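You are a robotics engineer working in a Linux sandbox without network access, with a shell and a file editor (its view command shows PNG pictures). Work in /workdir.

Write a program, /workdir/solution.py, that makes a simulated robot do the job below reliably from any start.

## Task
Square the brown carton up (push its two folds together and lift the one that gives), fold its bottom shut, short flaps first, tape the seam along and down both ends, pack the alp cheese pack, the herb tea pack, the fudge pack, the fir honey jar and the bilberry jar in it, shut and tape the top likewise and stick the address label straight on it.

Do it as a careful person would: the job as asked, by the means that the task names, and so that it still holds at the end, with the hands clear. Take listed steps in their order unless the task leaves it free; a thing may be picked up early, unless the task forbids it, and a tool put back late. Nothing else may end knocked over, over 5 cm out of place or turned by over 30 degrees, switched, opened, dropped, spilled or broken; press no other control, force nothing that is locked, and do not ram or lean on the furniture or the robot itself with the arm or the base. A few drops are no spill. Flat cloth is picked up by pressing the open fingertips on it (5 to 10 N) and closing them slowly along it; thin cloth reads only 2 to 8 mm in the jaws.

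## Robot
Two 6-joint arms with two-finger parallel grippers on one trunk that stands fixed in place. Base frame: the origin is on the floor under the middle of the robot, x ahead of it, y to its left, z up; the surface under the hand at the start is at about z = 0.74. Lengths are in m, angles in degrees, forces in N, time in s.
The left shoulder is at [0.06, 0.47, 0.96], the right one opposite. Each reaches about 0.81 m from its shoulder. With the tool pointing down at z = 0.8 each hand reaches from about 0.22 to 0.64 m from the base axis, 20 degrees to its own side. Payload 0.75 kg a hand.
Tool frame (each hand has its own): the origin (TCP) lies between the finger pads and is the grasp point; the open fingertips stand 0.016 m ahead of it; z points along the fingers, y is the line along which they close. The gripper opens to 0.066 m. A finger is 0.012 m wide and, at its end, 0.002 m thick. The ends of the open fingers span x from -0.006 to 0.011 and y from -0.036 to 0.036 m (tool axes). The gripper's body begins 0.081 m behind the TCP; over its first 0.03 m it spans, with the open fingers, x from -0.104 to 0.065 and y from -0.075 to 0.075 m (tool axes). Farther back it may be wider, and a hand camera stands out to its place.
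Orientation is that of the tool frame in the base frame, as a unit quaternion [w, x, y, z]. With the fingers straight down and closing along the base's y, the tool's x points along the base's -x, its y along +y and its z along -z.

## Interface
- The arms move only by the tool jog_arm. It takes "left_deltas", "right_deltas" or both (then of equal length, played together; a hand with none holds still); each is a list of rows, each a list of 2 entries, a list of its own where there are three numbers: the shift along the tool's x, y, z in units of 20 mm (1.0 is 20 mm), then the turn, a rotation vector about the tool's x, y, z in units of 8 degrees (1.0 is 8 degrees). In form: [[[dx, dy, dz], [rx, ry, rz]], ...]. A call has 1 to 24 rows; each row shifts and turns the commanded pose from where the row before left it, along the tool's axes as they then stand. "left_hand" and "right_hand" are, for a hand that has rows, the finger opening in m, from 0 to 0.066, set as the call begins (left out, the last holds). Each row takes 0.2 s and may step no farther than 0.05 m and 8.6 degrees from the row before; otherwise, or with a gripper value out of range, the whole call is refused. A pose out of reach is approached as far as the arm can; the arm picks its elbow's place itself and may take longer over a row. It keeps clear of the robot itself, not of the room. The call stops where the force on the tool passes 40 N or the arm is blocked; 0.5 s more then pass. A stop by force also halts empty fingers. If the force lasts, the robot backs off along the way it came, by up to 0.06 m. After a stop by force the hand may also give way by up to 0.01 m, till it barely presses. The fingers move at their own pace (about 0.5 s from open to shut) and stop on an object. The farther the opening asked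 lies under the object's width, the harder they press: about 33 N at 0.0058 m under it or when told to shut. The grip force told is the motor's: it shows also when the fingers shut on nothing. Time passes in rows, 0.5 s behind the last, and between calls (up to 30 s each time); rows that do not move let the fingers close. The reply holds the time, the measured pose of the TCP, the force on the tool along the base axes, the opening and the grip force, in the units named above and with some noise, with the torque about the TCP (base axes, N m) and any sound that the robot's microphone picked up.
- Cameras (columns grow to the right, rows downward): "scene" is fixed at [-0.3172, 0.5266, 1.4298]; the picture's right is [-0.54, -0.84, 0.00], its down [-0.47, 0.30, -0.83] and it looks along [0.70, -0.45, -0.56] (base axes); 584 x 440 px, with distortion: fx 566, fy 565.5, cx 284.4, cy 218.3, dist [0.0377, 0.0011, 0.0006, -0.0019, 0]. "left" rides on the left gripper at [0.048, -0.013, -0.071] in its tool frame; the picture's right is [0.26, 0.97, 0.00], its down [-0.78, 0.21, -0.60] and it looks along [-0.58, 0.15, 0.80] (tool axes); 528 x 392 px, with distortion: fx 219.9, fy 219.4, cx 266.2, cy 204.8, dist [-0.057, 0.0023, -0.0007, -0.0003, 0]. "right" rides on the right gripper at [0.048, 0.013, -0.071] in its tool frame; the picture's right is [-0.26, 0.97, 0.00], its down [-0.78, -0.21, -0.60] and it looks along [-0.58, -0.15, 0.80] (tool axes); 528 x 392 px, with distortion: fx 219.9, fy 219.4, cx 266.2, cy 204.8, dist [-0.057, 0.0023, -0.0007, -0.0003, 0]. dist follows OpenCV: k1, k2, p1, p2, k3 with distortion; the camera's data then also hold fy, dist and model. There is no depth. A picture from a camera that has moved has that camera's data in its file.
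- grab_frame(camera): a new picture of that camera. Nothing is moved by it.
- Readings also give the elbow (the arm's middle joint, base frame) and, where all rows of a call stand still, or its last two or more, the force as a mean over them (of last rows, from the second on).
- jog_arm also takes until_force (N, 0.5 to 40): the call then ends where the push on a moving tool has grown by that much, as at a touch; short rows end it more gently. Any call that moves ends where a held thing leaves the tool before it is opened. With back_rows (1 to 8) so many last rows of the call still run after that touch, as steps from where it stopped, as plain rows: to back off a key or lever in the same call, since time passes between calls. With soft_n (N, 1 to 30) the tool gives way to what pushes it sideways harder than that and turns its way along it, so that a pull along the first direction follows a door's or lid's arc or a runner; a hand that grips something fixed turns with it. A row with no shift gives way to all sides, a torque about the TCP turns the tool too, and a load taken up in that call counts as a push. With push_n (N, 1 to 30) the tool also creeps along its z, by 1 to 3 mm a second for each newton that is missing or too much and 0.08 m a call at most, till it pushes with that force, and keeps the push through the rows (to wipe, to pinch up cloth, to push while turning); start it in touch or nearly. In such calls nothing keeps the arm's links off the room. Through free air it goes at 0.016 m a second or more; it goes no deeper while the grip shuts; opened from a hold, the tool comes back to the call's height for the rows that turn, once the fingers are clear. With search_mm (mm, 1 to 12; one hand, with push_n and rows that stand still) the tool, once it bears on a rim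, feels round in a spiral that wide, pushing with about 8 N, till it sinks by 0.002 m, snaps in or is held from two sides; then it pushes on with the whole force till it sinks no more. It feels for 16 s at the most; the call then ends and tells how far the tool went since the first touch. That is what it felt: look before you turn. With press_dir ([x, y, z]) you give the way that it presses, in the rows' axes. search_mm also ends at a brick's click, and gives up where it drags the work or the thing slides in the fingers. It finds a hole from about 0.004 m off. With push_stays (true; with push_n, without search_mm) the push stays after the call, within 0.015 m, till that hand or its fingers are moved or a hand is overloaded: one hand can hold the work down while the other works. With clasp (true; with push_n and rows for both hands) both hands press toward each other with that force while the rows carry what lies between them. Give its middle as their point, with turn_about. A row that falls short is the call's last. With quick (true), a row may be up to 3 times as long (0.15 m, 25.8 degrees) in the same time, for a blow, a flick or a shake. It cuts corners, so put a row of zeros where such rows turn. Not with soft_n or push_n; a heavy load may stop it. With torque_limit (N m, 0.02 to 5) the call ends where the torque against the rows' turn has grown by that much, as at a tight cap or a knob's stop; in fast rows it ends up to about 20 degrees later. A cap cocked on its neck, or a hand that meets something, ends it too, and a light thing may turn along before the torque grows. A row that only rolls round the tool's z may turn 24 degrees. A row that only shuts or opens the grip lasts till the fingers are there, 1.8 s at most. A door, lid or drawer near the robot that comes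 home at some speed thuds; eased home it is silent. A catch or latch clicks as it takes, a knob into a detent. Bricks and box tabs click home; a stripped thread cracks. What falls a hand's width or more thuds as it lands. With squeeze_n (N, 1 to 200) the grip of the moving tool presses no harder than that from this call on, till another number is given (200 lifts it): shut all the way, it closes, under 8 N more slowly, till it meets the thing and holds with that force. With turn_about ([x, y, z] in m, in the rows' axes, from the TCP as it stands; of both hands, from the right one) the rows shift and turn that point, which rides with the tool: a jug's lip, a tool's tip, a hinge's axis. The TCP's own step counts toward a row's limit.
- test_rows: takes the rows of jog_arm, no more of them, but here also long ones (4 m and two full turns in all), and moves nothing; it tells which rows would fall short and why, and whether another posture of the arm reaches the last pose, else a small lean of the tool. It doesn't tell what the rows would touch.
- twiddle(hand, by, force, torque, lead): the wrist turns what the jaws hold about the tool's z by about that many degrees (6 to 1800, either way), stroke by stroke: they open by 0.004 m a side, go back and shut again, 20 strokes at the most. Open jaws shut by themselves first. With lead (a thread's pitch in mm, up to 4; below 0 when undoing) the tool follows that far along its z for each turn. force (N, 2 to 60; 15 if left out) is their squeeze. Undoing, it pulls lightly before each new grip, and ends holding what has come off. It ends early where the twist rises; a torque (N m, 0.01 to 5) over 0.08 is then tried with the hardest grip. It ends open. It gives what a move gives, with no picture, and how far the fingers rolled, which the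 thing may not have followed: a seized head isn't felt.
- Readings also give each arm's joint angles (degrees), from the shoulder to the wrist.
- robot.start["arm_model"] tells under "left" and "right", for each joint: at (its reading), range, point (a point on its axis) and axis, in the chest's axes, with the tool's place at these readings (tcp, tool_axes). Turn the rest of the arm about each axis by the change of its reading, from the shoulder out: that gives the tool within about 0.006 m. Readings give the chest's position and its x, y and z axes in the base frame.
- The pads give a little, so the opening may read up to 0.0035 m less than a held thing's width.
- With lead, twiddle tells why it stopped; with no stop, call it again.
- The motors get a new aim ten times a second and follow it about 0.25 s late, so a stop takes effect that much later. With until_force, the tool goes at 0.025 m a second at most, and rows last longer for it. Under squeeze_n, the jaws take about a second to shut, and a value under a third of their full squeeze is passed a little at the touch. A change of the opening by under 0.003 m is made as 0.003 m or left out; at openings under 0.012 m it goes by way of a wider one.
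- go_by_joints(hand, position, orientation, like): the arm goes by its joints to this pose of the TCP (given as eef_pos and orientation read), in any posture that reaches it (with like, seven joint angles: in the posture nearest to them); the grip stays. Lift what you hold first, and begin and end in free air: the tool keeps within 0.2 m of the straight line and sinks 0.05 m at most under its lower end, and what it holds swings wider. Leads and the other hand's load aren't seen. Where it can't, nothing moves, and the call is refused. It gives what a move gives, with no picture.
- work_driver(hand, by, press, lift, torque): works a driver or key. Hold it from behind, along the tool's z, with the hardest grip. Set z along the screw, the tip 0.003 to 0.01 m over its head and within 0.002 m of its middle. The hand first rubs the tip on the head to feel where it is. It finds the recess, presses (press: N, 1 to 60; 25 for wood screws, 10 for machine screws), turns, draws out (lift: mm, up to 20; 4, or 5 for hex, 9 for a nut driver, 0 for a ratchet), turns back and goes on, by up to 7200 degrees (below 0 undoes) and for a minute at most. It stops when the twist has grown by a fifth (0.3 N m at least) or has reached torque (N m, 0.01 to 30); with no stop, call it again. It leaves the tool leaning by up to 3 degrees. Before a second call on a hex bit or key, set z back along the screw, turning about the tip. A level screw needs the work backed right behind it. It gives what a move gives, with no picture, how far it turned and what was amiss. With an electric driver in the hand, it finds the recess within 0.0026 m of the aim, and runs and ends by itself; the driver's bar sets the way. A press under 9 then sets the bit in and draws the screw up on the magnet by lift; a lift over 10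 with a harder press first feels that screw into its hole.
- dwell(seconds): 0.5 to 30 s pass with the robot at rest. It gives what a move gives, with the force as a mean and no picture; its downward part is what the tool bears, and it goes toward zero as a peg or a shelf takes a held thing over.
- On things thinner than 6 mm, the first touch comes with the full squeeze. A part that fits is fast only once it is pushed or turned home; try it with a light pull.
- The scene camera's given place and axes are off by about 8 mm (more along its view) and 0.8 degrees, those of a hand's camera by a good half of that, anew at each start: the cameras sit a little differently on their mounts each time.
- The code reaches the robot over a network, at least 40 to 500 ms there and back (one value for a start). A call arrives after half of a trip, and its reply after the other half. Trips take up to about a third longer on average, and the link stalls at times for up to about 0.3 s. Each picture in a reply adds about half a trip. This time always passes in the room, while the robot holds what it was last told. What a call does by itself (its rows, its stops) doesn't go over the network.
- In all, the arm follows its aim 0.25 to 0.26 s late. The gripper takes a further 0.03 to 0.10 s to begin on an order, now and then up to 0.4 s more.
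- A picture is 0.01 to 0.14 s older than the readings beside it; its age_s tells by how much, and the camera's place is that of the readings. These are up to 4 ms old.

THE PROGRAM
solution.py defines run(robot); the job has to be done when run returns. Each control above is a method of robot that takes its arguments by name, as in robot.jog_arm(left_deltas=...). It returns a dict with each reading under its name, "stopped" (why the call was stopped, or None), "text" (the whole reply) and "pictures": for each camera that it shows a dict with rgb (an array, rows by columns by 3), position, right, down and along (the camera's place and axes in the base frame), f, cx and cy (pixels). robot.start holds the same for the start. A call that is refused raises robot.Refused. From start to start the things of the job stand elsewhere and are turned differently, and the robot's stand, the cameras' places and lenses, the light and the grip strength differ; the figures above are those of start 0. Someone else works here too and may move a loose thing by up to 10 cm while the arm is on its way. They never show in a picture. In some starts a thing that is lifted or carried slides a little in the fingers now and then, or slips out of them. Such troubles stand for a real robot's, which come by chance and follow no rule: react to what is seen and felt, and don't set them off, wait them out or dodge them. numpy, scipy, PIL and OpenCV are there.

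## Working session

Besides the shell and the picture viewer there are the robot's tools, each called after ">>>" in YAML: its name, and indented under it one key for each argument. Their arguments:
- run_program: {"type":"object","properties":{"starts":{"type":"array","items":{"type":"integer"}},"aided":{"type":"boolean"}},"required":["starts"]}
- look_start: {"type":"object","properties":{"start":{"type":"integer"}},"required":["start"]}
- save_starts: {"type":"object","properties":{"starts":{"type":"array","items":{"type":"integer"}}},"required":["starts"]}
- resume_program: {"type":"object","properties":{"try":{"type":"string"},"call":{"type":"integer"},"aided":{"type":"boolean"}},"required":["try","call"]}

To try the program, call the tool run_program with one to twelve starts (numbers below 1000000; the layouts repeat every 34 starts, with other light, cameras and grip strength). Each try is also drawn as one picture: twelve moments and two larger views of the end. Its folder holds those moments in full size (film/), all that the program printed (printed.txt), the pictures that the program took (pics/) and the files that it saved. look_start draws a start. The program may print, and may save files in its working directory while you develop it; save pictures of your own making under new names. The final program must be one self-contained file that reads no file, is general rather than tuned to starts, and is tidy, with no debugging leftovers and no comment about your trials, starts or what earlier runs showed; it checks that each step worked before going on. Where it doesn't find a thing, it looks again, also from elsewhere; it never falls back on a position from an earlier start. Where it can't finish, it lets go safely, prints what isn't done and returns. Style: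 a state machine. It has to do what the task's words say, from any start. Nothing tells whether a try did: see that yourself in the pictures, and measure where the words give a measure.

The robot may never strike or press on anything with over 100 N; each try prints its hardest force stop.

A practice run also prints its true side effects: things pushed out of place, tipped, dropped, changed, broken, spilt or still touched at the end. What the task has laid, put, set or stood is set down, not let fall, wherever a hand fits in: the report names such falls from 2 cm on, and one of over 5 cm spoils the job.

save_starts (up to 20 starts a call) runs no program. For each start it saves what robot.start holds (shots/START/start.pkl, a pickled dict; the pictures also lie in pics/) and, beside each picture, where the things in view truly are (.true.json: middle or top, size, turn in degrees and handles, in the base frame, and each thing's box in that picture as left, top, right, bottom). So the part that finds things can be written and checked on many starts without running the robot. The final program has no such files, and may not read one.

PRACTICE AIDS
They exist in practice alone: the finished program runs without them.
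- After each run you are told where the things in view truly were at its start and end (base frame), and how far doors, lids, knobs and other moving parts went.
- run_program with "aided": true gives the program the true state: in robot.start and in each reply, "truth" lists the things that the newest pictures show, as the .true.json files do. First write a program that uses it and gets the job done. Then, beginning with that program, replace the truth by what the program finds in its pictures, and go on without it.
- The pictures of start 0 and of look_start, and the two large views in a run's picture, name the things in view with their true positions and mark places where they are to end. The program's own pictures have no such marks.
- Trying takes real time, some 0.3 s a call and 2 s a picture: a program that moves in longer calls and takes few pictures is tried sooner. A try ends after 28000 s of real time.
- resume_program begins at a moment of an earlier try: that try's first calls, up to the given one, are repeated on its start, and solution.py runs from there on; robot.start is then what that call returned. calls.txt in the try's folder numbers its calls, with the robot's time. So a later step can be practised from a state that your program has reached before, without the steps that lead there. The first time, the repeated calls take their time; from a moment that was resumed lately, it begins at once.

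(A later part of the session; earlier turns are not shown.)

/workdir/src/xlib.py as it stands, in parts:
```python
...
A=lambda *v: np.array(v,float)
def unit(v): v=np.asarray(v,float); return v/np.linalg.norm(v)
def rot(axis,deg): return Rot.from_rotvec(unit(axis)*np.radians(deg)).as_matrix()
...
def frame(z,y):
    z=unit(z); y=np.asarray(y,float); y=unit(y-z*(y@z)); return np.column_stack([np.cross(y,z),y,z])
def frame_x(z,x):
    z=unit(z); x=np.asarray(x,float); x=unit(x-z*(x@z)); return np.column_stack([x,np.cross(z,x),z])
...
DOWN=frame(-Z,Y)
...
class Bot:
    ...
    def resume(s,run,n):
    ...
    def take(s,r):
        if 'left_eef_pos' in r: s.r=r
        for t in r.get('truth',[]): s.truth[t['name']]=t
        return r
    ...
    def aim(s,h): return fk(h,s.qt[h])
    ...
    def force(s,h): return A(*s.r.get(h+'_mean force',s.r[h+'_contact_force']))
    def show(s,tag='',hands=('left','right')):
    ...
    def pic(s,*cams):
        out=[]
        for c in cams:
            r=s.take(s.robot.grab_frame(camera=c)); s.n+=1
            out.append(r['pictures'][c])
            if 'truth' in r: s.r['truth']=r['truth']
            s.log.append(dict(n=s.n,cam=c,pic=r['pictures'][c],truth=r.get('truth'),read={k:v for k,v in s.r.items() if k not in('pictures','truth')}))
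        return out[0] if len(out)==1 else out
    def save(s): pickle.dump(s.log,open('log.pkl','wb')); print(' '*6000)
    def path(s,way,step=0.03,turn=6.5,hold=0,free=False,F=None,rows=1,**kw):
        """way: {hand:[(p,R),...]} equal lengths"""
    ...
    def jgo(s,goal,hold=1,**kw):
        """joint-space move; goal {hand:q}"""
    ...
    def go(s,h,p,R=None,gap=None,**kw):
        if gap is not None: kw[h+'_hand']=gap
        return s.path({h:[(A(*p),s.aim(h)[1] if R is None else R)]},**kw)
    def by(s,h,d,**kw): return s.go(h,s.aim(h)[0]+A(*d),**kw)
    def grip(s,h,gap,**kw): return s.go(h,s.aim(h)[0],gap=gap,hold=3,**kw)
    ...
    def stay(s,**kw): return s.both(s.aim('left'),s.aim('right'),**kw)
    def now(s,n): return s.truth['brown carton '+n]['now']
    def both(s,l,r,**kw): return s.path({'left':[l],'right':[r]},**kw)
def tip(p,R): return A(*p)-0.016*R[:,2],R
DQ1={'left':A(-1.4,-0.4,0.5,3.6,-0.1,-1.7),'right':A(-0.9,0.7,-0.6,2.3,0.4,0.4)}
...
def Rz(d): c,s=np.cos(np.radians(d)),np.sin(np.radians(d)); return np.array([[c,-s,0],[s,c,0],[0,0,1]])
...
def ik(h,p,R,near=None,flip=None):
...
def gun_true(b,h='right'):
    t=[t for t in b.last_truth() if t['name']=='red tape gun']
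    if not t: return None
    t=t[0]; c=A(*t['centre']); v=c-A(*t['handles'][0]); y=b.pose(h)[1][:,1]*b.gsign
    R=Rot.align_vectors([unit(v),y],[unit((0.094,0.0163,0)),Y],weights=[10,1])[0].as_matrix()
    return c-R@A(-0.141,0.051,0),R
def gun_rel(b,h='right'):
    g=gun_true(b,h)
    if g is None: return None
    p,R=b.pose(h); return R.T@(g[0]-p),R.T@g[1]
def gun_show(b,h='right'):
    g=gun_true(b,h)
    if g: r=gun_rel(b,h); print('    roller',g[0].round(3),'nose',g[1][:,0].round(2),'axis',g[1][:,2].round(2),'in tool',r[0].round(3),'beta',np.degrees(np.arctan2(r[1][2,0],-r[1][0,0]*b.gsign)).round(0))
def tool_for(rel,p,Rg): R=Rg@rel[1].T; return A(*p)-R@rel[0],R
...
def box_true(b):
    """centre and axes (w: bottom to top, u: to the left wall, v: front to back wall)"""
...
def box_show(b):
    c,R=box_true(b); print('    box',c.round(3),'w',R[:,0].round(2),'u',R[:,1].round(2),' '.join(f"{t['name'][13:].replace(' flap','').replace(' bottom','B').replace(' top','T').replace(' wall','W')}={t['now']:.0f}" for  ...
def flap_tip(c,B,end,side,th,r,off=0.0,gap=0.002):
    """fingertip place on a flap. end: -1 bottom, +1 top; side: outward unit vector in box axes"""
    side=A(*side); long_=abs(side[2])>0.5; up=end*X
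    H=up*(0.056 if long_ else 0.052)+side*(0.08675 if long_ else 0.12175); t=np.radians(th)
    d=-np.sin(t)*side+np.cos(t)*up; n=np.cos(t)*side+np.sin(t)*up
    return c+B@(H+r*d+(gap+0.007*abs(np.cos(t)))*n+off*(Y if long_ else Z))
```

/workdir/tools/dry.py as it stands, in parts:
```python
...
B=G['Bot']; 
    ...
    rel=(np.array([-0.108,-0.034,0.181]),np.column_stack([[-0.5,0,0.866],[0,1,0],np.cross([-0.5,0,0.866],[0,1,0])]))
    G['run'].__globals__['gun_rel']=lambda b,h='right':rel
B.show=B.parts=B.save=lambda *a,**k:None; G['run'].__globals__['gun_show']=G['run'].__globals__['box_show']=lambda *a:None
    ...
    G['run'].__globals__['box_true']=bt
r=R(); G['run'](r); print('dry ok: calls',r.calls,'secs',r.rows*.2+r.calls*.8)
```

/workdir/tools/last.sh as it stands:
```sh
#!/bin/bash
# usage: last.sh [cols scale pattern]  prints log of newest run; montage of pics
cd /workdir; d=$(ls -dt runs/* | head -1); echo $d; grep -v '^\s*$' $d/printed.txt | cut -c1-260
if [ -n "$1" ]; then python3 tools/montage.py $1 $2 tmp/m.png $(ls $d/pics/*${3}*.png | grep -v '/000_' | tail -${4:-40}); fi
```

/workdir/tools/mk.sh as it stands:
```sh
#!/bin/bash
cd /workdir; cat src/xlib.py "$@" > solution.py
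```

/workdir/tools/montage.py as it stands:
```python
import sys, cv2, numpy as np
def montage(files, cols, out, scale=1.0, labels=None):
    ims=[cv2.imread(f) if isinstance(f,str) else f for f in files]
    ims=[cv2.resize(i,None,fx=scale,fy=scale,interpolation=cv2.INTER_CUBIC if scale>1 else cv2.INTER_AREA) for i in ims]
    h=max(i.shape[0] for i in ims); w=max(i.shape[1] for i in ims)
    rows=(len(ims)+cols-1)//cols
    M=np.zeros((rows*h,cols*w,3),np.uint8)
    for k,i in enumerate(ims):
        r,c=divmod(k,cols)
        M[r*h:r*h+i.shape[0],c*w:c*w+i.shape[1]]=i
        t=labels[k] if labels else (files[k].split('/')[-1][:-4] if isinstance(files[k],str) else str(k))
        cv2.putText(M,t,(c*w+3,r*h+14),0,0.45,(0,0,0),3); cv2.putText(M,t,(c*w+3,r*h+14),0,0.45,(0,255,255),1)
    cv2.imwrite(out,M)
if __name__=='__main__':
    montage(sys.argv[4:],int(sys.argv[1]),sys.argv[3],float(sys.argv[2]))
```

View /workdir/tmp/m.png

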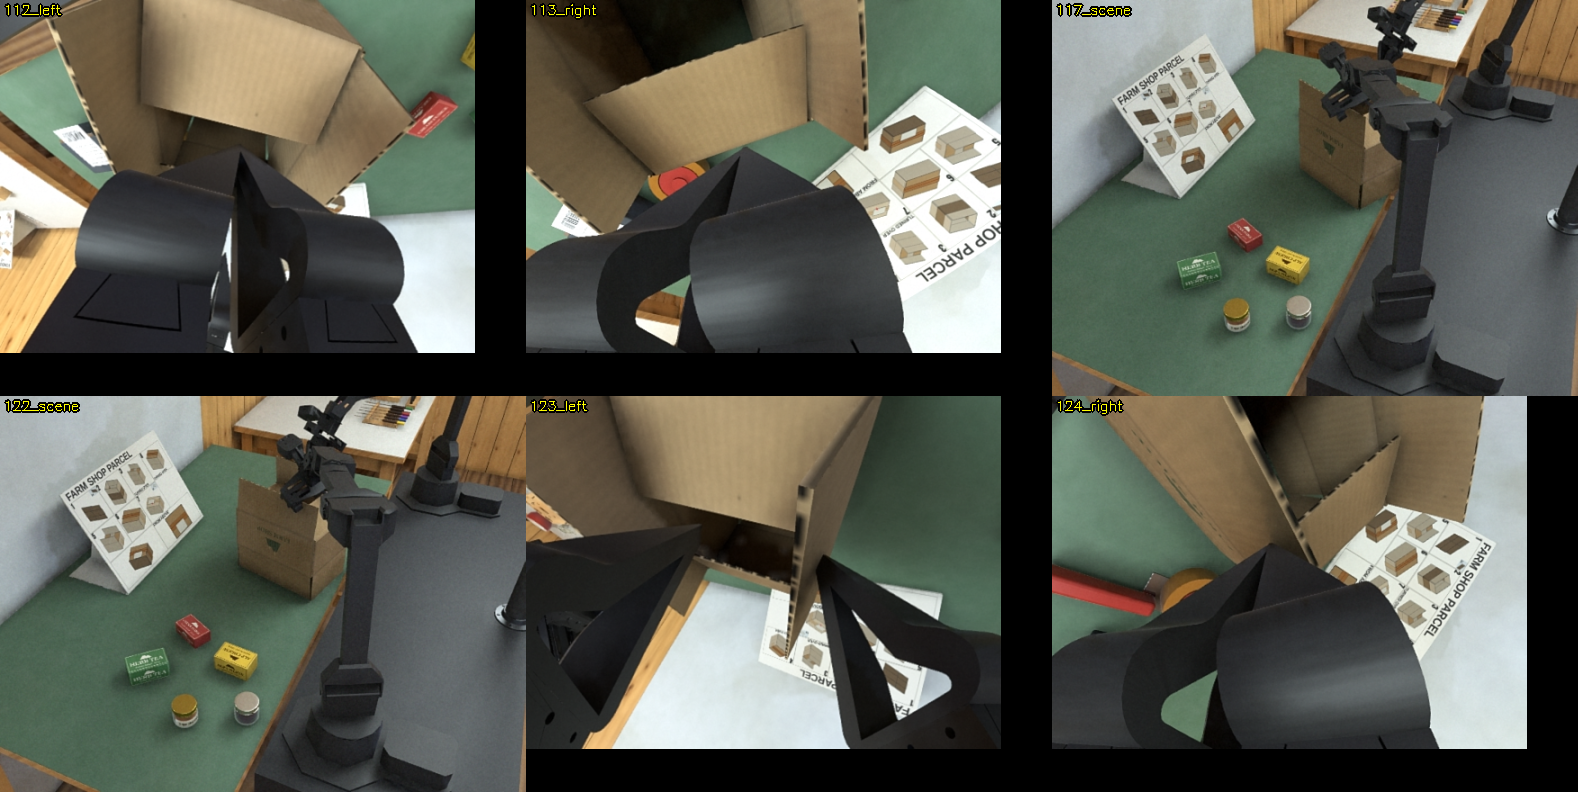

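```bash
cd /workdir && cat > exp/e11b.py <<'E'
def run(robot):
    b=Bot(robot,DQ1).resume('022_start1',74); b.pic('scene','left','right'); c,B=box_true(b); u=B[:,1]
    S={'left':1,'right':-1}
    Rt={'left':frame_x(-Z-u*0.2,u),'right':frame_x(-Z+B[:,2]*0.2,u)}; off={'left':0,'right':0.025}
    f=lambda th,r=0.06,gap=0.002,up=0:[tip(flap_tip(c,B,-1,S[h]*Y,th-(10 if h=='left' else 0),r,off[h],gap)+up*Z,Rt[h]) for h in S]
    def arc(ths,r=0.06,**k): b.path({h:[f(t,r)[i] for t in ths] for i,h in enumerate(S)},step=0.015,**k)
    def st(t): print(t,b.r['time'],b.now('left bottom flap'),b.now('right bottom flap'))
    for n in(0.5,0.5,1,1,2,3):
        arc((110,130),hold=1); st('in')
        for k in range(int(np.ceil(n))): b.take(robot.dwell(seconds=min(30,30*n))); b.n+=1
        b.stay(); st('held'); arc((110,90,68),hold=2); st('   rest')
    b.pic('scene'); b.take(robot.dwell(seconds=30)); b.n+=1; b.stay(); st('later')
    b.save()
E
tools/mk.sh exp/e11b.py
```

```text
(no output)
```

>>> resume_program:
  try: "022_start1"
  call: 74
  aided: true

```text
start 1: the program ran to its end; ended at 442 s after 33 calls; force stops 0; side effects: none; picture: runs/025_start1/film.png
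truly, at the start (base frame, m): brown carton middle [0.418, 0.085, 0.742], turned -90.0 degrees; alp cheese pack middle [0.353, 0.302, 0.761], turned 19.0 degrees; brown carton inside top [0.368, 0.085, 0.828], turned -90.0 degrees; herb tea pack middle [0.52, 0.42, 0.762], turned -135.0 degrees; fudge pack middle [0.486, 0.273, 0.756], turned 155.0 degrees; fir honey jar middle [0.382, 0.494, 0.764], turned -117.0 degrees; bilberry jar middle [0.268, 0.436, 0.764], turned 41.0 degrees; address label middle [0.393, -0.45, 0.815], turned -90.0 degrees; brown carton back bottom flap middle [0.319, -0.085, 0.752], turned to 0.0 degrees (shut 90.0, open 0.0); brown carton back wall middle [0.418, -0.085, 0.752], turned to 178.0 degrees (shut 90.0, open 0.0); brown carton front bottom flap middle [0.319, 0.085, 0.742], turned to 0.0 degrees (shut 90.0, open 0.0); brown carton left bottom flap middle [0.323, 0.12, 0.749], turned to 0.0 degrees (shut 90.0, open 0.0); brown carton left wall middle [0.418, 0.12, 0.749], turned to 2.0 degrees (shut 90.0, open 0.0); brown carton back top flap middle [0.517, -0.085, 0.752], turned to 0.0 degrees (shut 90.0, open 0.0); brown carton front top flap middle [0.517, 0.085, 0.742], turned to 0.0 degrees (shut 90.0, open 0.0); brown carton left top flap middle [0.513, 0.12, 0.749], turned to 0.0 degrees (shut 90.0, open 0.0)
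truly, at the end (base frame, m): brown carton middle [0.301, -0.146, 0.881], turned -28.0 degrees; alp cheese pack middle [0.347, 0.323, 0.761], turned -4.0 degrees; brown carton inside top [0.341, -0.069, 0.931], turned -28.0 degrees; herb tea pack middle [0.52, 0.42, 0.762], turned -135.0 degrees; fudge pack middle [0.486, 0.273, 0.756], turned 155.0 degrees; fir honey jar middle [0.382, 0.494, 0.764], turned -117.0 degrees; bilberry jar middle [0.268, 0.436, 0.764], turned 41.0 degrees; brown carton left bottom flap middle [0.272, -0.034, 0.947], turned to 71.6 degrees (shut 90.0, open 0.0); brown carton right bottom flap middle [0.416, -0.107, 0.943], turned to 76.9 degrees (shut 90.0, open 0.0); brown carton back bottom flap middle [0.388, 0.005, 0.98], turned to -1.4 degrees (shut 90.0, open 0.0); brown carton front bottom flap middle [0.3, -0.147, 0.98], turned to -1.4 degrees (shut 90.0, open 0.0); brown carton left wall middle [0.236, -0.014, 0.881], turned to 87.7 degrees (shut 90.0, open 0.0); brown carton back wall middle [0.387, 0.004, 0.881], turned to 92.3 degrees (shut 90.0, open 0.0); brown carton right top flap middle [0.452, -0.128, 0.787], turned to -0.0 degrees (shut 90.0, open 0.0); brown carton left top flap middle [0.236, -0.014, 0.787], turned to 0.0 degrees (shut 90.0, open 0.0); brown carton back top flap middle [0.387, 0.004, 0.783], turned to 1.2 degrees (shut 90.0, open 0.0)
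truly, parts that move: brown carton back bottom flap turns from 90 (shut) to 0 (open) degrees: 0 at the start, -2.6 to 0.6 on the way, -1.4 at the end; brown carton back wall turns from 90 (shut) to 0 (open) degrees: 178 at the start, 91.2 to 178 on the way, 92.3 at the end; brown carton front bottom flap turns from 90 (shut) to 0 (open) degrees: 0 at the start, -1.6 to 0.7 on the way, -1.4 at the end; brown carton left bottom flap turns from 90 (shut) to 0 (open) degrees: 0 at the start, 0 to 119.6 on the way, 71.6 at the end; brown carton left wall turns from 90 (shut) to 0 (open) degrees: 2 at the start, 2 to 88.8 on the way, 87.7 at the end; brown carton back top flap turns from 90 (shut) to 0 (open) degrees: 0 at the start, 0 to 2.2 on the way, 1.2 at the end; brown carton front top flap turns from 90 (shut) to 0 (open) degrees: 0 at the start, 0 to 0 on the way, 0 at the end; brown carton left top flap turns from 90 (shut) to 0 (open) degrees: 0 at the start, 0 to 0 on the way, 0 at the end
```

```bash
cd /workdir && tools/last.sh
```

```text
runs/025_start1
in 130.6 112.0 122.3
held 147.5 111.3 125.7
   rest 149.9 66.4 75.9
in 152.1 116.0 122.0
held 168.9 114.5 125.3
   rest 171.3 69.3 75.9
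in 173.5 118.3 122.1
held 205.4 112.6 126.5
   rest 207.8 70.5 76.5
in 210.0 117.3 121.5
held 241.8 113.0 125.9
   rest 244.3 70.5 76.5
in 246.5 119.6 120.8
held 309.2 111.0 126.2
   rest 311.6 71.6 76.5
in 313.9 117.6 120.6
held 407.5 109.6 126.9
   rest 409.9 71.6 76.9
later 442.2 71.6 76.9
```

```bash
cd /workdir && tail -2 runs/023_start1/calls.txt; cat >> src/xlib.py <<'E'
def gun_pose(t,g):
    """gun axes for travel along t, tilted by g toward t"""
    up=np.cos(np.radians(g))*Z+np.sin(np.radians(g))*t; y=-(np.cos(np.radians(g))*t-np.sin(np.radians(g))*Z)
    return np.column_stack([-up,y,np.cross(-up,y)])
E
cat > exp/e13.py <<'E'
def run(robot):
    b=Bot(robot,DQ1).resume('023_start1',102); b.gsign=-1
    b.both((b.aim('left')[0]+0.05*Z,b.aim('left')[1]),(b.aim('right')[0]+0.05*Z,b.aim('right')[1]))
    b.pic('scene','left','right'); c,B=box_true(b); u,v=B[:,1],B[:,2]
    def st(t): print(t,b.force('left').round(0),b.force('right').round(0),end=''); box_show(b)
    RL=lambda a:frame(-Z-u*0.55-v*np.tan(np.radians(a)),v); RR=frame(-Z+v*0.8,v)
    def L(th,r=0.06,gap=0.002,up=0):
        R=RL(np.interp(th,[30,90],[25,0])); return tip(flap_tip(c,B,-1,Z,th,r,np.interp(th,[45,90],[0.03,0.08]),gap)+up*Z-0.027*R[:,1],R)
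    def Rr(th,r=0.065,gap=0.002,up=0): return tip(flap_tip(c,B,-1,-Z,th,r,np.interp(th,[35,70],[0.03,-0.03]),gap)+up*Z,RR)
    b.jgo({'left':ik('left',*L(0,0.07,0.02,0.07),b.qt['left'])[0],'right':ik('right',*Rr(0,0.075,0.02,0.07),b.qt['right'])[0]},left_hand=0.052)
    b.both(L(0,0.06,0.015),Rr(0,0.07,0.015),hold=1); st('pre')
    for th in(10,20,35,50,65,80,90):
        n=lambda s:np.cos(np.radians(th))*s*v+np.sin(np.radians(th))*Z; f=1+th/12
        b.both(L(th),Rr(th),step=0.01,hold=1,F={'left':-f*n(1),'right':-f*n(-1)}); st(th)
    b.pic('scene','left','right'); b.show(); b.stay(hold=15); st('wait')
    p,R=b.aim('right'); b.path({'left':[b.aim('left')],'right':[(p+0.02*Z,R)]},rows=5,F={'left':(0,0,-17),'right':(0,0,0)},hold=2); st('left alone'); b.show()
    b.by('right',(0,-0.1,0.08)); b.pic('scene','left','right'); st('alone')
    G=Rz(5.5); hc=A(0.34,-0.318,0.769); R=G@Rz(180)@DOWN; g=hc+G@A(0.04,0,-0.004)
    q=ik('right',g+0.15*Z,R)[0]; print(q)
    b.jgo({'right':q},right_hand=0.05); b.go('right',g,hold=2,step=0.015); b.grip('right',0)
    b.path({'right':[(g+d,R) for d in(A(0.003,0,0.03),A(0.02,0,0.09),A(0.04,0,0.15),A(0.04,0,0.27))]},step=0.015,hold=2); b.pic('right','scene','left'); gun_show(b); st('gun')
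    b.save()
E
tools/mk.sh exp/e13.py && python3 tools/dry.py 023_start1 102 2>&1 | tail -2
```

```text
101 200.2 s jog_arm
102 200.6 s grab_frame
                      ^^^^^^^^^^^^^^^^^^^^^^^^^^^^^^^^^^^^^^^^^^^^^^^^^^^^^^^^^^^^^^^^^^^^^^^^^^^^
RuntimeError: unreachable left row 1/2 [ 0.2581 -0.0309  1.0239] q=[ 67.7219  52.9227  11.31     2.1338 117.9046  42.1824] m=-3.436180265867117
```

```bash
cd /workdir && python3 - <<'E'
s=open('exp/e13.py').read()
s=s.replace("b.both((b.aim('left')[0]+0.05*Z,b.aim('left')[1]),(b.aim('right')[0]+0.05*Z,b.aim('right')[1]))","u=Rz(153)@X; b.both((b.aim('left')[0]+0.07*Z+0.02*u,rot(np.cross(Z,u),25)@b.aim('left')[1]),(b.aim('right')[0]+0.07*Z,b.aim('right')[1]))")
open('exp/e13.py','w').write(s)
E
tools/mk.sh exp/e13.py && python3 tools/dry.py 023_start1 102 2>&1 | tail -2
```

```text
pre [-0.  1. -2.] [-1. -1. -3.]10 [-0.  1. -2.] [-1. -1. -3.]20 [-0.  1. -2.] [-1. -1. -3.]35 [-0.  1. -2.] [-1. -1. -3.]50 [-0.  1. -2.] [-1. -1. -3.]65 [-0.  1. -2.] [-1. -1. -3.]80 [-0.  1. -2.] [-1. -1. -3.]90 [-0.  1. -2.] [-1. -1. -3.]wait [-0.  1. -2.] [-1. -1. -3.]left alone [-0.  1. -2.] [-1. -1. -3.]alone [-0.  1. -2.] [-1. -1. -3.][  25.9782    5.642   111.6691    0.       62.6889 -159.5218]
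gun [-0.  1. -2.] [-1. -1. -3.]dry ok: calls 18 secs 43.0
```

>>> resume_program:
  try: "023_start1"
  call: 102
  aided: true

```text
start 1: the program ran to its end; ended at 250 s after 30 calls; force stops 0; side effects: w carton back bottom is still touched; w carton front bottom is still touched; w tape gun is still touched; picture: runs/026_start1/film.png
truly, at the start (base frame, m): brown carton middle [0.418, 0.085, 0.742], turned -90.0 degrees; alp cheese pack middle [0.353, 0.302, 0.761], turned 19.0 degrees; brown carton inside top [0.368, 0.085, 0.828], turned -90.0 degrees; herb tea pack middle [0.52, 0.42, 0.762], turned -135.0 degrees; fudge pack middle [0.486, 0.273, 0.756], turned 155.0 degrees; fir honey jar middle [0.382, 0.494, 0.764], turned -117.0 degrees; bilberry jar middle [0.268, 0.436, 0.764], turned 41.0 degrees; address label middle [0.393, -0.45, 0.815], turned -90.0 degrees; brown carton back bottom flap middle [0.319, -0.085, 0.752], turned to 0.0 degrees (shut 90.0, open 0.0); brown carton back wall middle [0.418, -0.085, 0.752], turned to 178.0 degrees (shut 90.0, open 0.0); brown carton front bottom flap middle [0.319, 0.085, 0.742], turned to 0.0 degrees (shut 90.0, open 0.0); brown carton left bottom flap middle [0.323, 0.12, 0.749], turned to 0.0 degrees (shut 90.0, open 0.0); brown carton left wall middle [0.418, 0.12, 0.749], turned to 2.0 degrees (shut 90.0, open 0.0); brown carton back top flap middle [0.517, -0.085, 0.752], turned to 0.0 degrees (shut 90.0, open 0.0); brown carton front top flap middle [0.517, 0.085, 0.742], turned to 0.0 degrees (shut 90.0, open 0.0); brown carton left top flap middle [0.513, 0.12, 0.749], turned to 0.0 degrees (shut 90.0, open 0.0)
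truly, at the end (base frame, m): brown carton middle [0.317, -0.151, 0.884], turned -24.0 degrees; alp cheese pack middle [0.347, 0.323, 0.761], turned -4.0 degrees; brown carton inside top [0.35, -0.071, 0.933], turned -24.0 degrees; herb tea pack middle [0.52, 0.42, 0.762], turned -135.0 degrees; fudge pack middle [0.486, 0.273, 0.756], turned 155.0 degrees; fir honey jar middle [0.382, 0.494, 0.764], turned -117.0 degrees; bilberry jar middle [0.268, 0.436, 0.764], turned 41.0 degrees; address label middle [0.393, -0.45, 0.815], turned -90.0 degrees; brown carton left bottom flap middle [0.276, -0.037, 0.933], turned to 90.5 degrees (shut 90.0, open 0.0); brown carton left wall middle [0.237, -0.021, 0.881], turned to 92.1 degrees (shut 90.0, open 0.0); red tape gun middle [0.464, -0.295, 0.993], turned 6.0 degrees; brown carton back bottom flap middle [0.362, -0.028, 0.939], turned to 90.3 degrees (shut 90.0, open 0.0); brown carton front bottom flap middle [0.333, -0.111, 0.939], turned to 90.3 degrees (shut 90.0, open 0.0); brown carton back wall middle [0.38, 0.011, 0.884], turned to 87.9 degrees (shut 90.0, open 0.0); brown carton right bottom flap middle [0.419, -0.103, 0.937], turned to 90.1 degrees (shut 90.0, open 0.0); brown carton left top flap middle [0.238, -0.022, 0.786], turned to 0.0 degrees (shut 90.0, open 0.0)
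truly, parts that move: brown carton back bottom flap turns from 90 (shut) to 0 (open) degrees: 0 at the start, -1.5 to 90.3 on the way, 90.3 at the end; brown carton back wall turns from 90 (shut) to 0 (open) degrees: 178 at the start, 87.9 to 178 on the way, 87.9 at the end; brown carton front bottom flap turns from 90 (shut) to 0 (open) degrees: 0 at the start, -1.5 to 90.3 on the way, 90.3 at the end; brown carton left bottom flap turns from 90 (shut) to 0 (open) degrees: 0 at the start, 0 to 161.3 on the way, 90.5 at the end; brown carton left wall turns from 90 (shut) to 0 (open) degrees: 2 at the start, 2 to 92.1 on the way, 92.1 at the end; brown carton back top flap turns from 90 (shut) to 0 (open) degrees: 0 at the start, 0 to 2.1 on the way, 0.6 at the end; brown carton front top flap turns from 90 (shut) to 0 (open) degrees: 0 at the start, 0 to 1 on the way, 1 at the end; brown carton left top flap turns from 90 (shut) to 0 (open) degrees: 0 at the start, 0 to 0 on the way, 0 at the end
```

```bash
cd /workdir && tools/last.sh 3 0.9 "" 9
```

```text
runs/026_start1
pre [-0.  0.  2.] [1. 1. 2.]    box [ 0.341 -0.068  0.881] w [-0. -0. -1.] u [-0.89  0.46 -0.  ] backB=-1 backT=1 backW=92 frontB=-1 leftB=95 leftW=88 rightB=95 rightW=88
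10 [-2.  7. -1.] [-3. -6.  1.]    box [ 0.341 -0.069  0.881] w [-0. -0. -1.] u [-0.89  0.46 -0.  ] backB=4 backT=1 backW=92 frontB=4 leftB=94 leftW=88 rightB=93 rightW=88
20 [-2.  9.  2.] [-4. -8.  1.]    box [ 0.342 -0.069  0.881] w [ 0. -0. -1.] u [-0.89  0.46 -0.  ] backB=11 backT=1 backW=92 frontB=13 leftB=94 leftW=88 rightB=93 rightW=88
35 [-1.  9.  3.] [-4. -9.  1.]    box [ 0.342 -0.069  0.881] w [ 0. -0. -1.] u [-0.89  0.46 -0.  ] backB=26 backT=1 backW=92 frontB=28 leftB=94 leftW=88 rightB=93 rightW=88
50 [4. 6. 5.] [-8. -4.  3.]    box [ 0.348 -0.071  0.881] w [ 0. -0. -1.] u [-0.9   0.44 -0.  ] backB=43 backW=88 frontB=46 leftB=89 leftW=92 rightB=89 rightW=92
65 [4. 4. 5.] [-6. -3.  3.]    box [ 0.35  -0.073  0.881] w [-0. -0. -1.] u [-0.92  0.39 -0.  ] backB=61 backW=88 frontB=68 leftB=89 leftW=92 rightB=89 rightW=92
80 [4. 2. 6.] [-4. -1.  5.]    box [ 0.35  -0.073  0.881] w [ 0. -0. -1.] u [-0.92  0.39 -0.  ] backB=84 backW=88 frontB=88 frontT=1 leftB=90 leftW=92 rightB=90 rightW=92
90 [ 7. -3. 13.] [-2.  3. 22.]    box [ 0.351 -0.07   0.881] w [-0.  0. -1.] u [-0.92  0.39  0.  ] backB=90 backW=88 frontB=90 leftB=90 leftW=92 rightB=90 rightW=92
[118] |l p=[0.275 -0.025 0.955] e=[12 3 2] [0 -1 1] F=[7 -3 13] g=0.0517 |r p=[0.346 -0.106 0.948] e=[-8 4 -4] [-0 1 0] F=[-2 3 22] g=0.0
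wait [ 7. -4. 15.] [-2.  4. 22.]    box [ 0.351 -0.07   0.881] w [-0.  0. -1.] u [-0.92  0.39  0.  ] backB=90 backW=88 frontB=90 leftB=90 leftW=92 rightB=90 rightW=92
left alone [ 4. -4. 32.] [-1. -0. -3.]    box [ 0.35  -0.071  0.882] w [ 0.01 -0.   -1.  ] u [-0.92  0.39 -0.01] backB=90 backW=88 frontB=90 leftB=90 leftW=92 rightB=90 rightW=92
[120] |l p=[0.273 -0.025 0.955] e=[10 3 2] [0 -1 1] F=[4 -4 32] g=0.0519 |r p=[0.353 -0.108 0.97 ] e=[-0 2 -2] [-0 0 0] F=[-1 -0 -3] g=0.0
alone [ 4. -5. 31.] [-0.  0. -4.]    box [ 0.349 -0.07   0.883] w [ 0.01 -0.   -1.  ] u [-0.92  0.39 -0.01] backB=90 backW=88 frontB=90 leftB=90 leftW=92 rightB=90
[  25.9782    5.642   111.6691    0.       62.6889 -159.5218]
    roller [ 0.567 -0.334  0.891] nose [ 0.69  0.08 -0.72] axis [0.71 0.08 0.7 ] in tool [0.148 0.033 0.135] beta 45.0
gun [ 3. -3. 30.] [-0. -0. -7.]    box [ 0.348 -0.07   0.883] w [ 0.02 -0.   -1.  ] u [-0.92  0.39 -0.02] backB=90 backW=88 frontB=90 leftB=90 leftW=92 rightB=90
```

View /workdir/tmp/m.png

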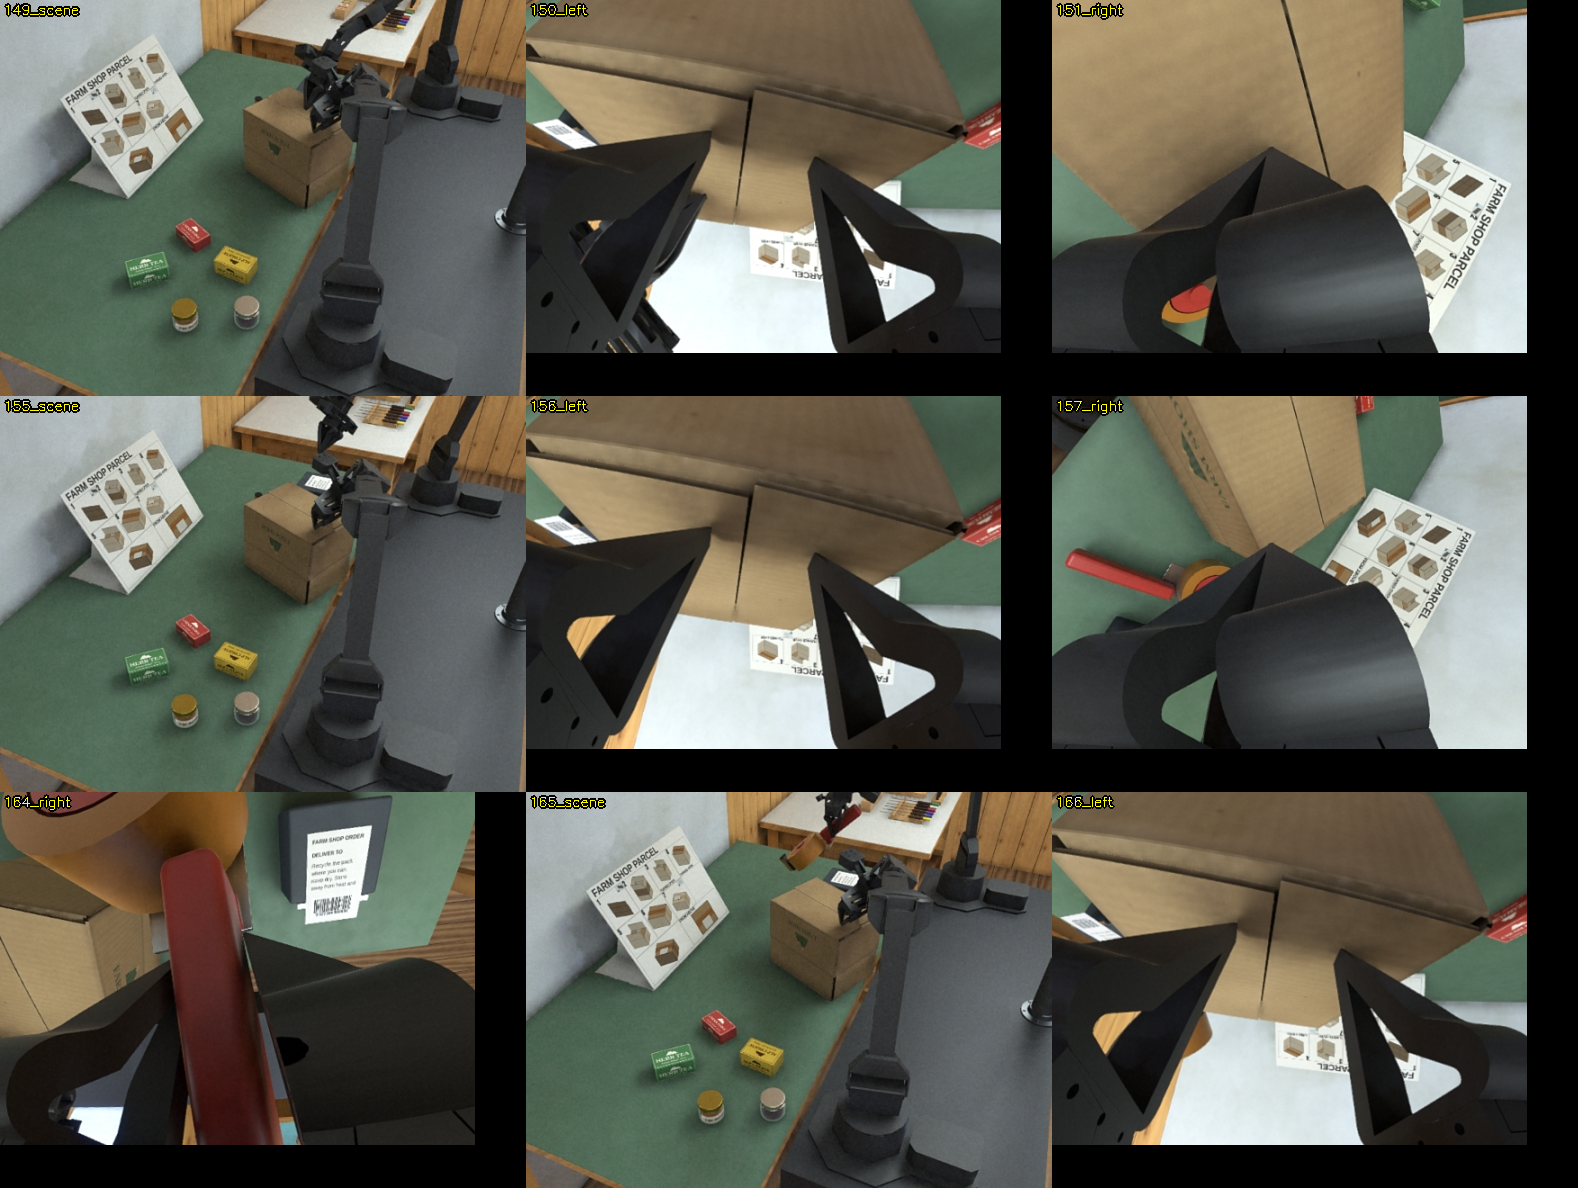

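```bash
cd /workdir && tail -1 runs/026_start1/calls.txt; cat > exp/e14.py <<'E'
def run(robot):
    b=Bot(robot,DQ1).resume('026_start1',132); b.gsign=-1
    b.go('left',b.aim('left')[0]+A(0.018,-0.006,0.004),F={'left':(0,0,-10)},rows=4,hold=2); b.show()
    b.pic('scene','left','right'); c,B=box_true(b); box_show(b); t=unit(B[:,1]*A(1,1,0)); c=A(c[0],c[1],0.941); rel=gun_rel(b)
    def at(s,z,g): return tool_for(rel,c+s*t+z*Z,gun_pose(t,g))
    def st(tag):
        g=gun_true(b); r=gun_rel(b); cc,BB=box_true(b); d=g[0]-cc
        print(tag,'n',b.n,'s,lat,z',A(d@BB[:,1],d@BB[:,2],g[0][2]-0.941).round(3),'axis',(BB.T@g[1][:,2]).round(2),'rel',r[0].round(3),'F',(b.force('right')@np.column_stack([t,np.cross(Z,t),Z])).round(0),b.force('left').round(0),'box',cc.round(3),b.now('back bottom flap'),b.now('front bottom flap'),b.r['stopped'] or '')
    b.at['right']=rel[0]
    q=ik('right',*at(-0.17,0.0,0),b.qt['right']); print(q)
    b.jgo({'right':np.r_[b.qt['right'][:3],q[0][3:]]}); b.jgo({'right':q[0]},hold=2); b.pic('right','scene'); rel=gun_rel(b); st('ready')
    b.go('right',*at(-0.15,-0.045,0),hold=2,step=0.015,free=True); st('near'); b.pic('scene')
    b.go('right',*at(-0.136,-0.045,0),hold=3,rows=5,F={'right':3*t}); st('wall')
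    b.go('right',*at(-0.136,-0.005,0),hold=1,step=0.005); st('up'); b.pic('scene','left')
    for a,g in((30,3),(60,6),(90,10)):
        n=-np.cos(np.radians(a))*t+np.sin(np.radians(a))*Z
        b.go('right',*at(-0.1235-0.0125*np.cos(np.radians(a)),0.0125*np.sin(np.radians(a)),g),rows=3,F={'right':-n*(3+a/30)}); st(a)
    for s,g in((-0.08,15),(-0.03,15),(0.0,15)):
        b.go('right',*at(s,0.0125,g),step=0.006,hold=1); st(s)
    b.pic('scene','left','right')
    b.save()
E
python3 - <<'E'
s=open('/workdir/tools/dry.py').read()
s=s.replace("""    G['run'].__globals__['gun_rel']=""","""    if sys.argv[3]=='m': rel=(np.array([0.148,0.033,0.135]),np.column_stack([[0.707,0,0.707],[0,-1,0],np.cross([0.707,0,0.707],[0,-1,0])]))
    G['run'].__globals__['gun_true']=lambda b,h='right':rel
    G['run'].__globals__['gun_rel']=""")
s=s.replace("r=R(); G['run'](r)","G['run'].__globals__['print']=lambda *a,**k:None\nr=R(); G['run'](r)")
open('/workdir/tools/dry.py','w').write(s)
E
tools/mk.sh exp/e14.py && python3 tools/dry.py 026_start1 132 m 2>&1 | tail -2
```

```text
132 249.9 s grab_frame
dry ok: calls 12 secs 28.800000000000004
```

>>> resume_program:
  try: "026_start1"
  call: 132
  aided: true

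```text
start 1: the program ran to its end; ended at 285 s after 23 calls; force stops 0; side effects: w carton back bottom is still touched; w carton front bottom is still touched; w tape gun is still touched; picture: runs/027_start1/film.png
truly, at the start (base frame, m): brown carton middle [0.418, 0.085, 0.742], turned -90.0 degrees; alp cheese pack middle [0.353, 0.302, 0.761], turned 19.0 degrees; brown carton inside top [0.368, 0.085, 0.828], turned -90.0 degrees; herb tea pack middle [0.52, 0.42, 0.762], turned -135.0 degrees; fudge pack middle [0.486, 0.273, 0.756], turned 155.0 degrees; fir honey jar middle [0.382, 0.494, 0.764], turned -117.0 degrees; bilberry jar middle [0.268, 0.436, 0.764], turned 41.0 degrees; address label middle [0.393, -0.45, 0.815], turned -90.0 degrees; brown carton back bottom flap middle [0.319, -0.085, 0.752], turned to 0.0 degrees (shut 90.0, open 0.0); brown carton back wall middle [0.418, -0.085, 0.752], turned to 178.0 degrees (shut 90.0, open 0.0); brown carton front bottom flap middle [0.319, 0.085, 0.742], turned to 0.0 degrees (shut 90.0, open 0.0); brown carton left bottom flap middle [0.323, 0.12, 0.749], turned to 0.0 degrees (shut 90.0, open 0.0); brown carton left wall middle [0.418, 0.12, 0.749], turned to 2.0 degrees (shut 90.0, open 0.0); brown carton back top flap middle [0.517, -0.085, 0.752], turned to 0.0 degrees (shut 90.0, open 0.0); brown carton front top flap middle [0.517, 0.085, 0.742], turned to 0.0 degrees (shut 90.0, open 0.0); brown carton left top flap middle [0.513, 0.12, 0.749], turned to 0.0 degrees (shut 90.0, open 0.0)
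truly, at the end (base frame, m): brown carton middle [0.338, -0.152, 0.881], turned -18.0 degrees; alp cheese pack middle [0.347, 0.323, 0.761], turned -4.0 degrees; brown carton inside top [0.364, -0.069, 0.931], turned -18.0 degrees; herb tea pack middle [0.52, 0.42, 0.762], turned -135.0 degrees; fudge pack middle [0.486, 0.273, 0.756], turned 155.0 degrees; fir honey jar middle [0.382, 0.494, 0.764], turned -117.0 degrees; bilberry jar middle [0.268, 0.436, 0.764], turned 41.0 degrees; address label middle [0.393, -0.45, 0.815], turned -90.0 degrees; brown carton left bottom flap middle [0.288, -0.044, 0.933], turned to 90.0 degrees (shut 90.0, open 0.0); brown carton left wall middle [0.247, -0.032, 0.881], turned to 90.6 degrees (shut 90.0, open 0.0); brown carton back bottom flap middle [0.375, -0.026, 0.937], turned to 90.1 degrees (shut 90.0, open 0.0); brown carton front bottom flap middle [0.351, -0.11, 0.937], turned to 90.3 degrees (shut 90.0, open 0.0); brown carton back wall middle [0.388, 0.015, 0.881], turned to 89.4 degrees (shut 90.0, open 0.0); red tape gun middle [0.369, -0.095, 1.101], turned -25.0 degrees; brown carton left top flap middle [0.247, -0.032, 0.787], turned to 0.0 degrees (shut 90.0, open 0.0); brown carton back top flap middle [0.388, 0.016, 0.783], turned to -1.4 degrees (shut 90.0, open 0.0)
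truly, parts that move: brown carton back bottom flap turns from 90 (shut) to 0 (open) degrees: 0 at the start, -1.4 to 90.3 on the way, 90.1 at the end; brown carton back wall turns from 90 (shut) to 0 (open) degrees: 178 at the start, 87.9 to 178 on the way, 89.4 at the end; brown carton front bottom flap turns from 90 (shut) to 0 (open) degrees: 0 at the start, -1.4 to 90.3 on the way, 90.3 at the end; brown carton left bottom flap turns from 90 (shut) to 0 (open) degrees: 0 at the start, 0 to 95.1 on the way, 90 at the end; brown carton left wall turns from 90 (shut) to 0 (open) degrees: 2 at the start, 2 to 92.1 on the way, 90.6 at the end; brown carton back top flap turns from 90 (shut) to 0 (open) degrees: 0 at the start, -1.4 to 1.6 on the way, -1.4 at the end; brown carton front top flap turns from 90 (shut) to 0 (open) degrees: 0 at the start, -0.9 to 1 on the way, -0.4 at the end; brown carton left top flap turns from 90 (shut) to 0 (open) degrees: 0 at the start, 0 to 0 on the way, 0 at the end
```

```bash
cd /workdir && tools/last.sh 3 0.9 "" 8
```

```text
runs/027_start1
[133] |l p=[0.275 -0.033 0.955] e=[-6 1 -2] [1 0 -0] F=[-5 7 14] g=0.0517 |r p=[0.42 -0.315 1.03 ] e=[-0 -1 -5] [-0 1 0] F=[0 0 -6] g=0.0218
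    box [ 0.351 -0.078  0.881] w [-0.  0. -1.] u [-0.92  0.39  0.  ] backB=90 backW=88 frontB=90 leftB=90 leftW=92 rightB=90
(array([ 26.3718,  38.4053,  11.31  ,  17.3383, 111.8947, -31.1012]), np.float64(-54.15073712192231))
ready n 140 s,lat,z [-0.117 -0.126 -0.039] axis [-0.27  0.1  -0.96] rel [0.148 0.034 0.215] F [ 2.  3. -5.] [-1.  4. 14.] box [ 0.363 -0.067  0.881] 90.0 90.3 
near n 141 s,lat,z [-0.138 -0.044 -0.056] axis [-0.07  0.1  -0.99] rel [0.157 0.03  0.208] F [-6. -8.  1.] [-1.  3. 14.] box [ 0.363 -0.067  0.881] 90.0 90.3 
wall n 143 s,lat,z [-0.138 -0.041 -0.051] axis [-0.04  0.1  -0.99] rel [0.156 0.019 0.212] F [-9. -6. -1.] [-2.  3. 15.] box [ 0.363 -0.068  0.881] 90.0 90.3 
up n 144 s,lat,z [-0.137 -0.033 -0.004] axis [-0.01  0.11 -0.99] rel [0.151 0.015 0.215] F [  2.   7. -10.] [-1.  3. 16.] box [ 0.363 -0.068  0.881] 90.0 90.3 
30 n 147 s,lat,z [-0.136 -0.033 -0.003] axis [-0.02  0.11 -0.99] rel [0.148 0.012 0.217] F [-9. -8.  4.] [ 0.  2. 15.] box [ 0.363 -0.068  0.881] 90.0 90.3 
60 n 148 s,lat,z [-0.135 -0.033 -0.001] axis [-0.02  0.11 -0.99] rel [0.143 0.009 0.22 ] F [-8. -7.  4.] [-0.  3. 15.] box [ 0.363 -0.068  0.881] 90.0 90.3 
90 n 149 s,lat,z [-0.137 -0.038 -0.007] axis [-0.03  0.09 -1.  ] rel [0.144 0.009 0.22 ] F [-6. -7.  1.] [-1.  2. 15.] box [ 0.363 -0.068  0.881] 90.0 90.3 
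-0.08 n 150 s,lat,z [-0.096 -0.033  0.01 ] axis [-0.02  0.09 -1.  ] rel [0.145 0.007 0.219] F [-2. -5.  7.] [-0.  2. 15.] box [ 0.363 -0.068  0.881] 90.1 90.3 
-0.03 n 151 s,lat,z [-0.049 -0.03   0.01 ] axis [-0.02  0.1  -1.  ] rel [0.146 0.006 0.219] F [-1. -5.  6.] [-1.  2. 16.] box [ 0.363 -0.068  0.881] 90.1 90.3 
0.0 n 152 s,lat,z [-0.017 -0.028  0.01 ] axis [-0.03  0.1  -0.99] rel [0.147 0.009 0.218] F [-1. -5.  4.] [-2.  3. 16.] box [ 0.363 -0.068  0.881] 90.1 90.3 
```

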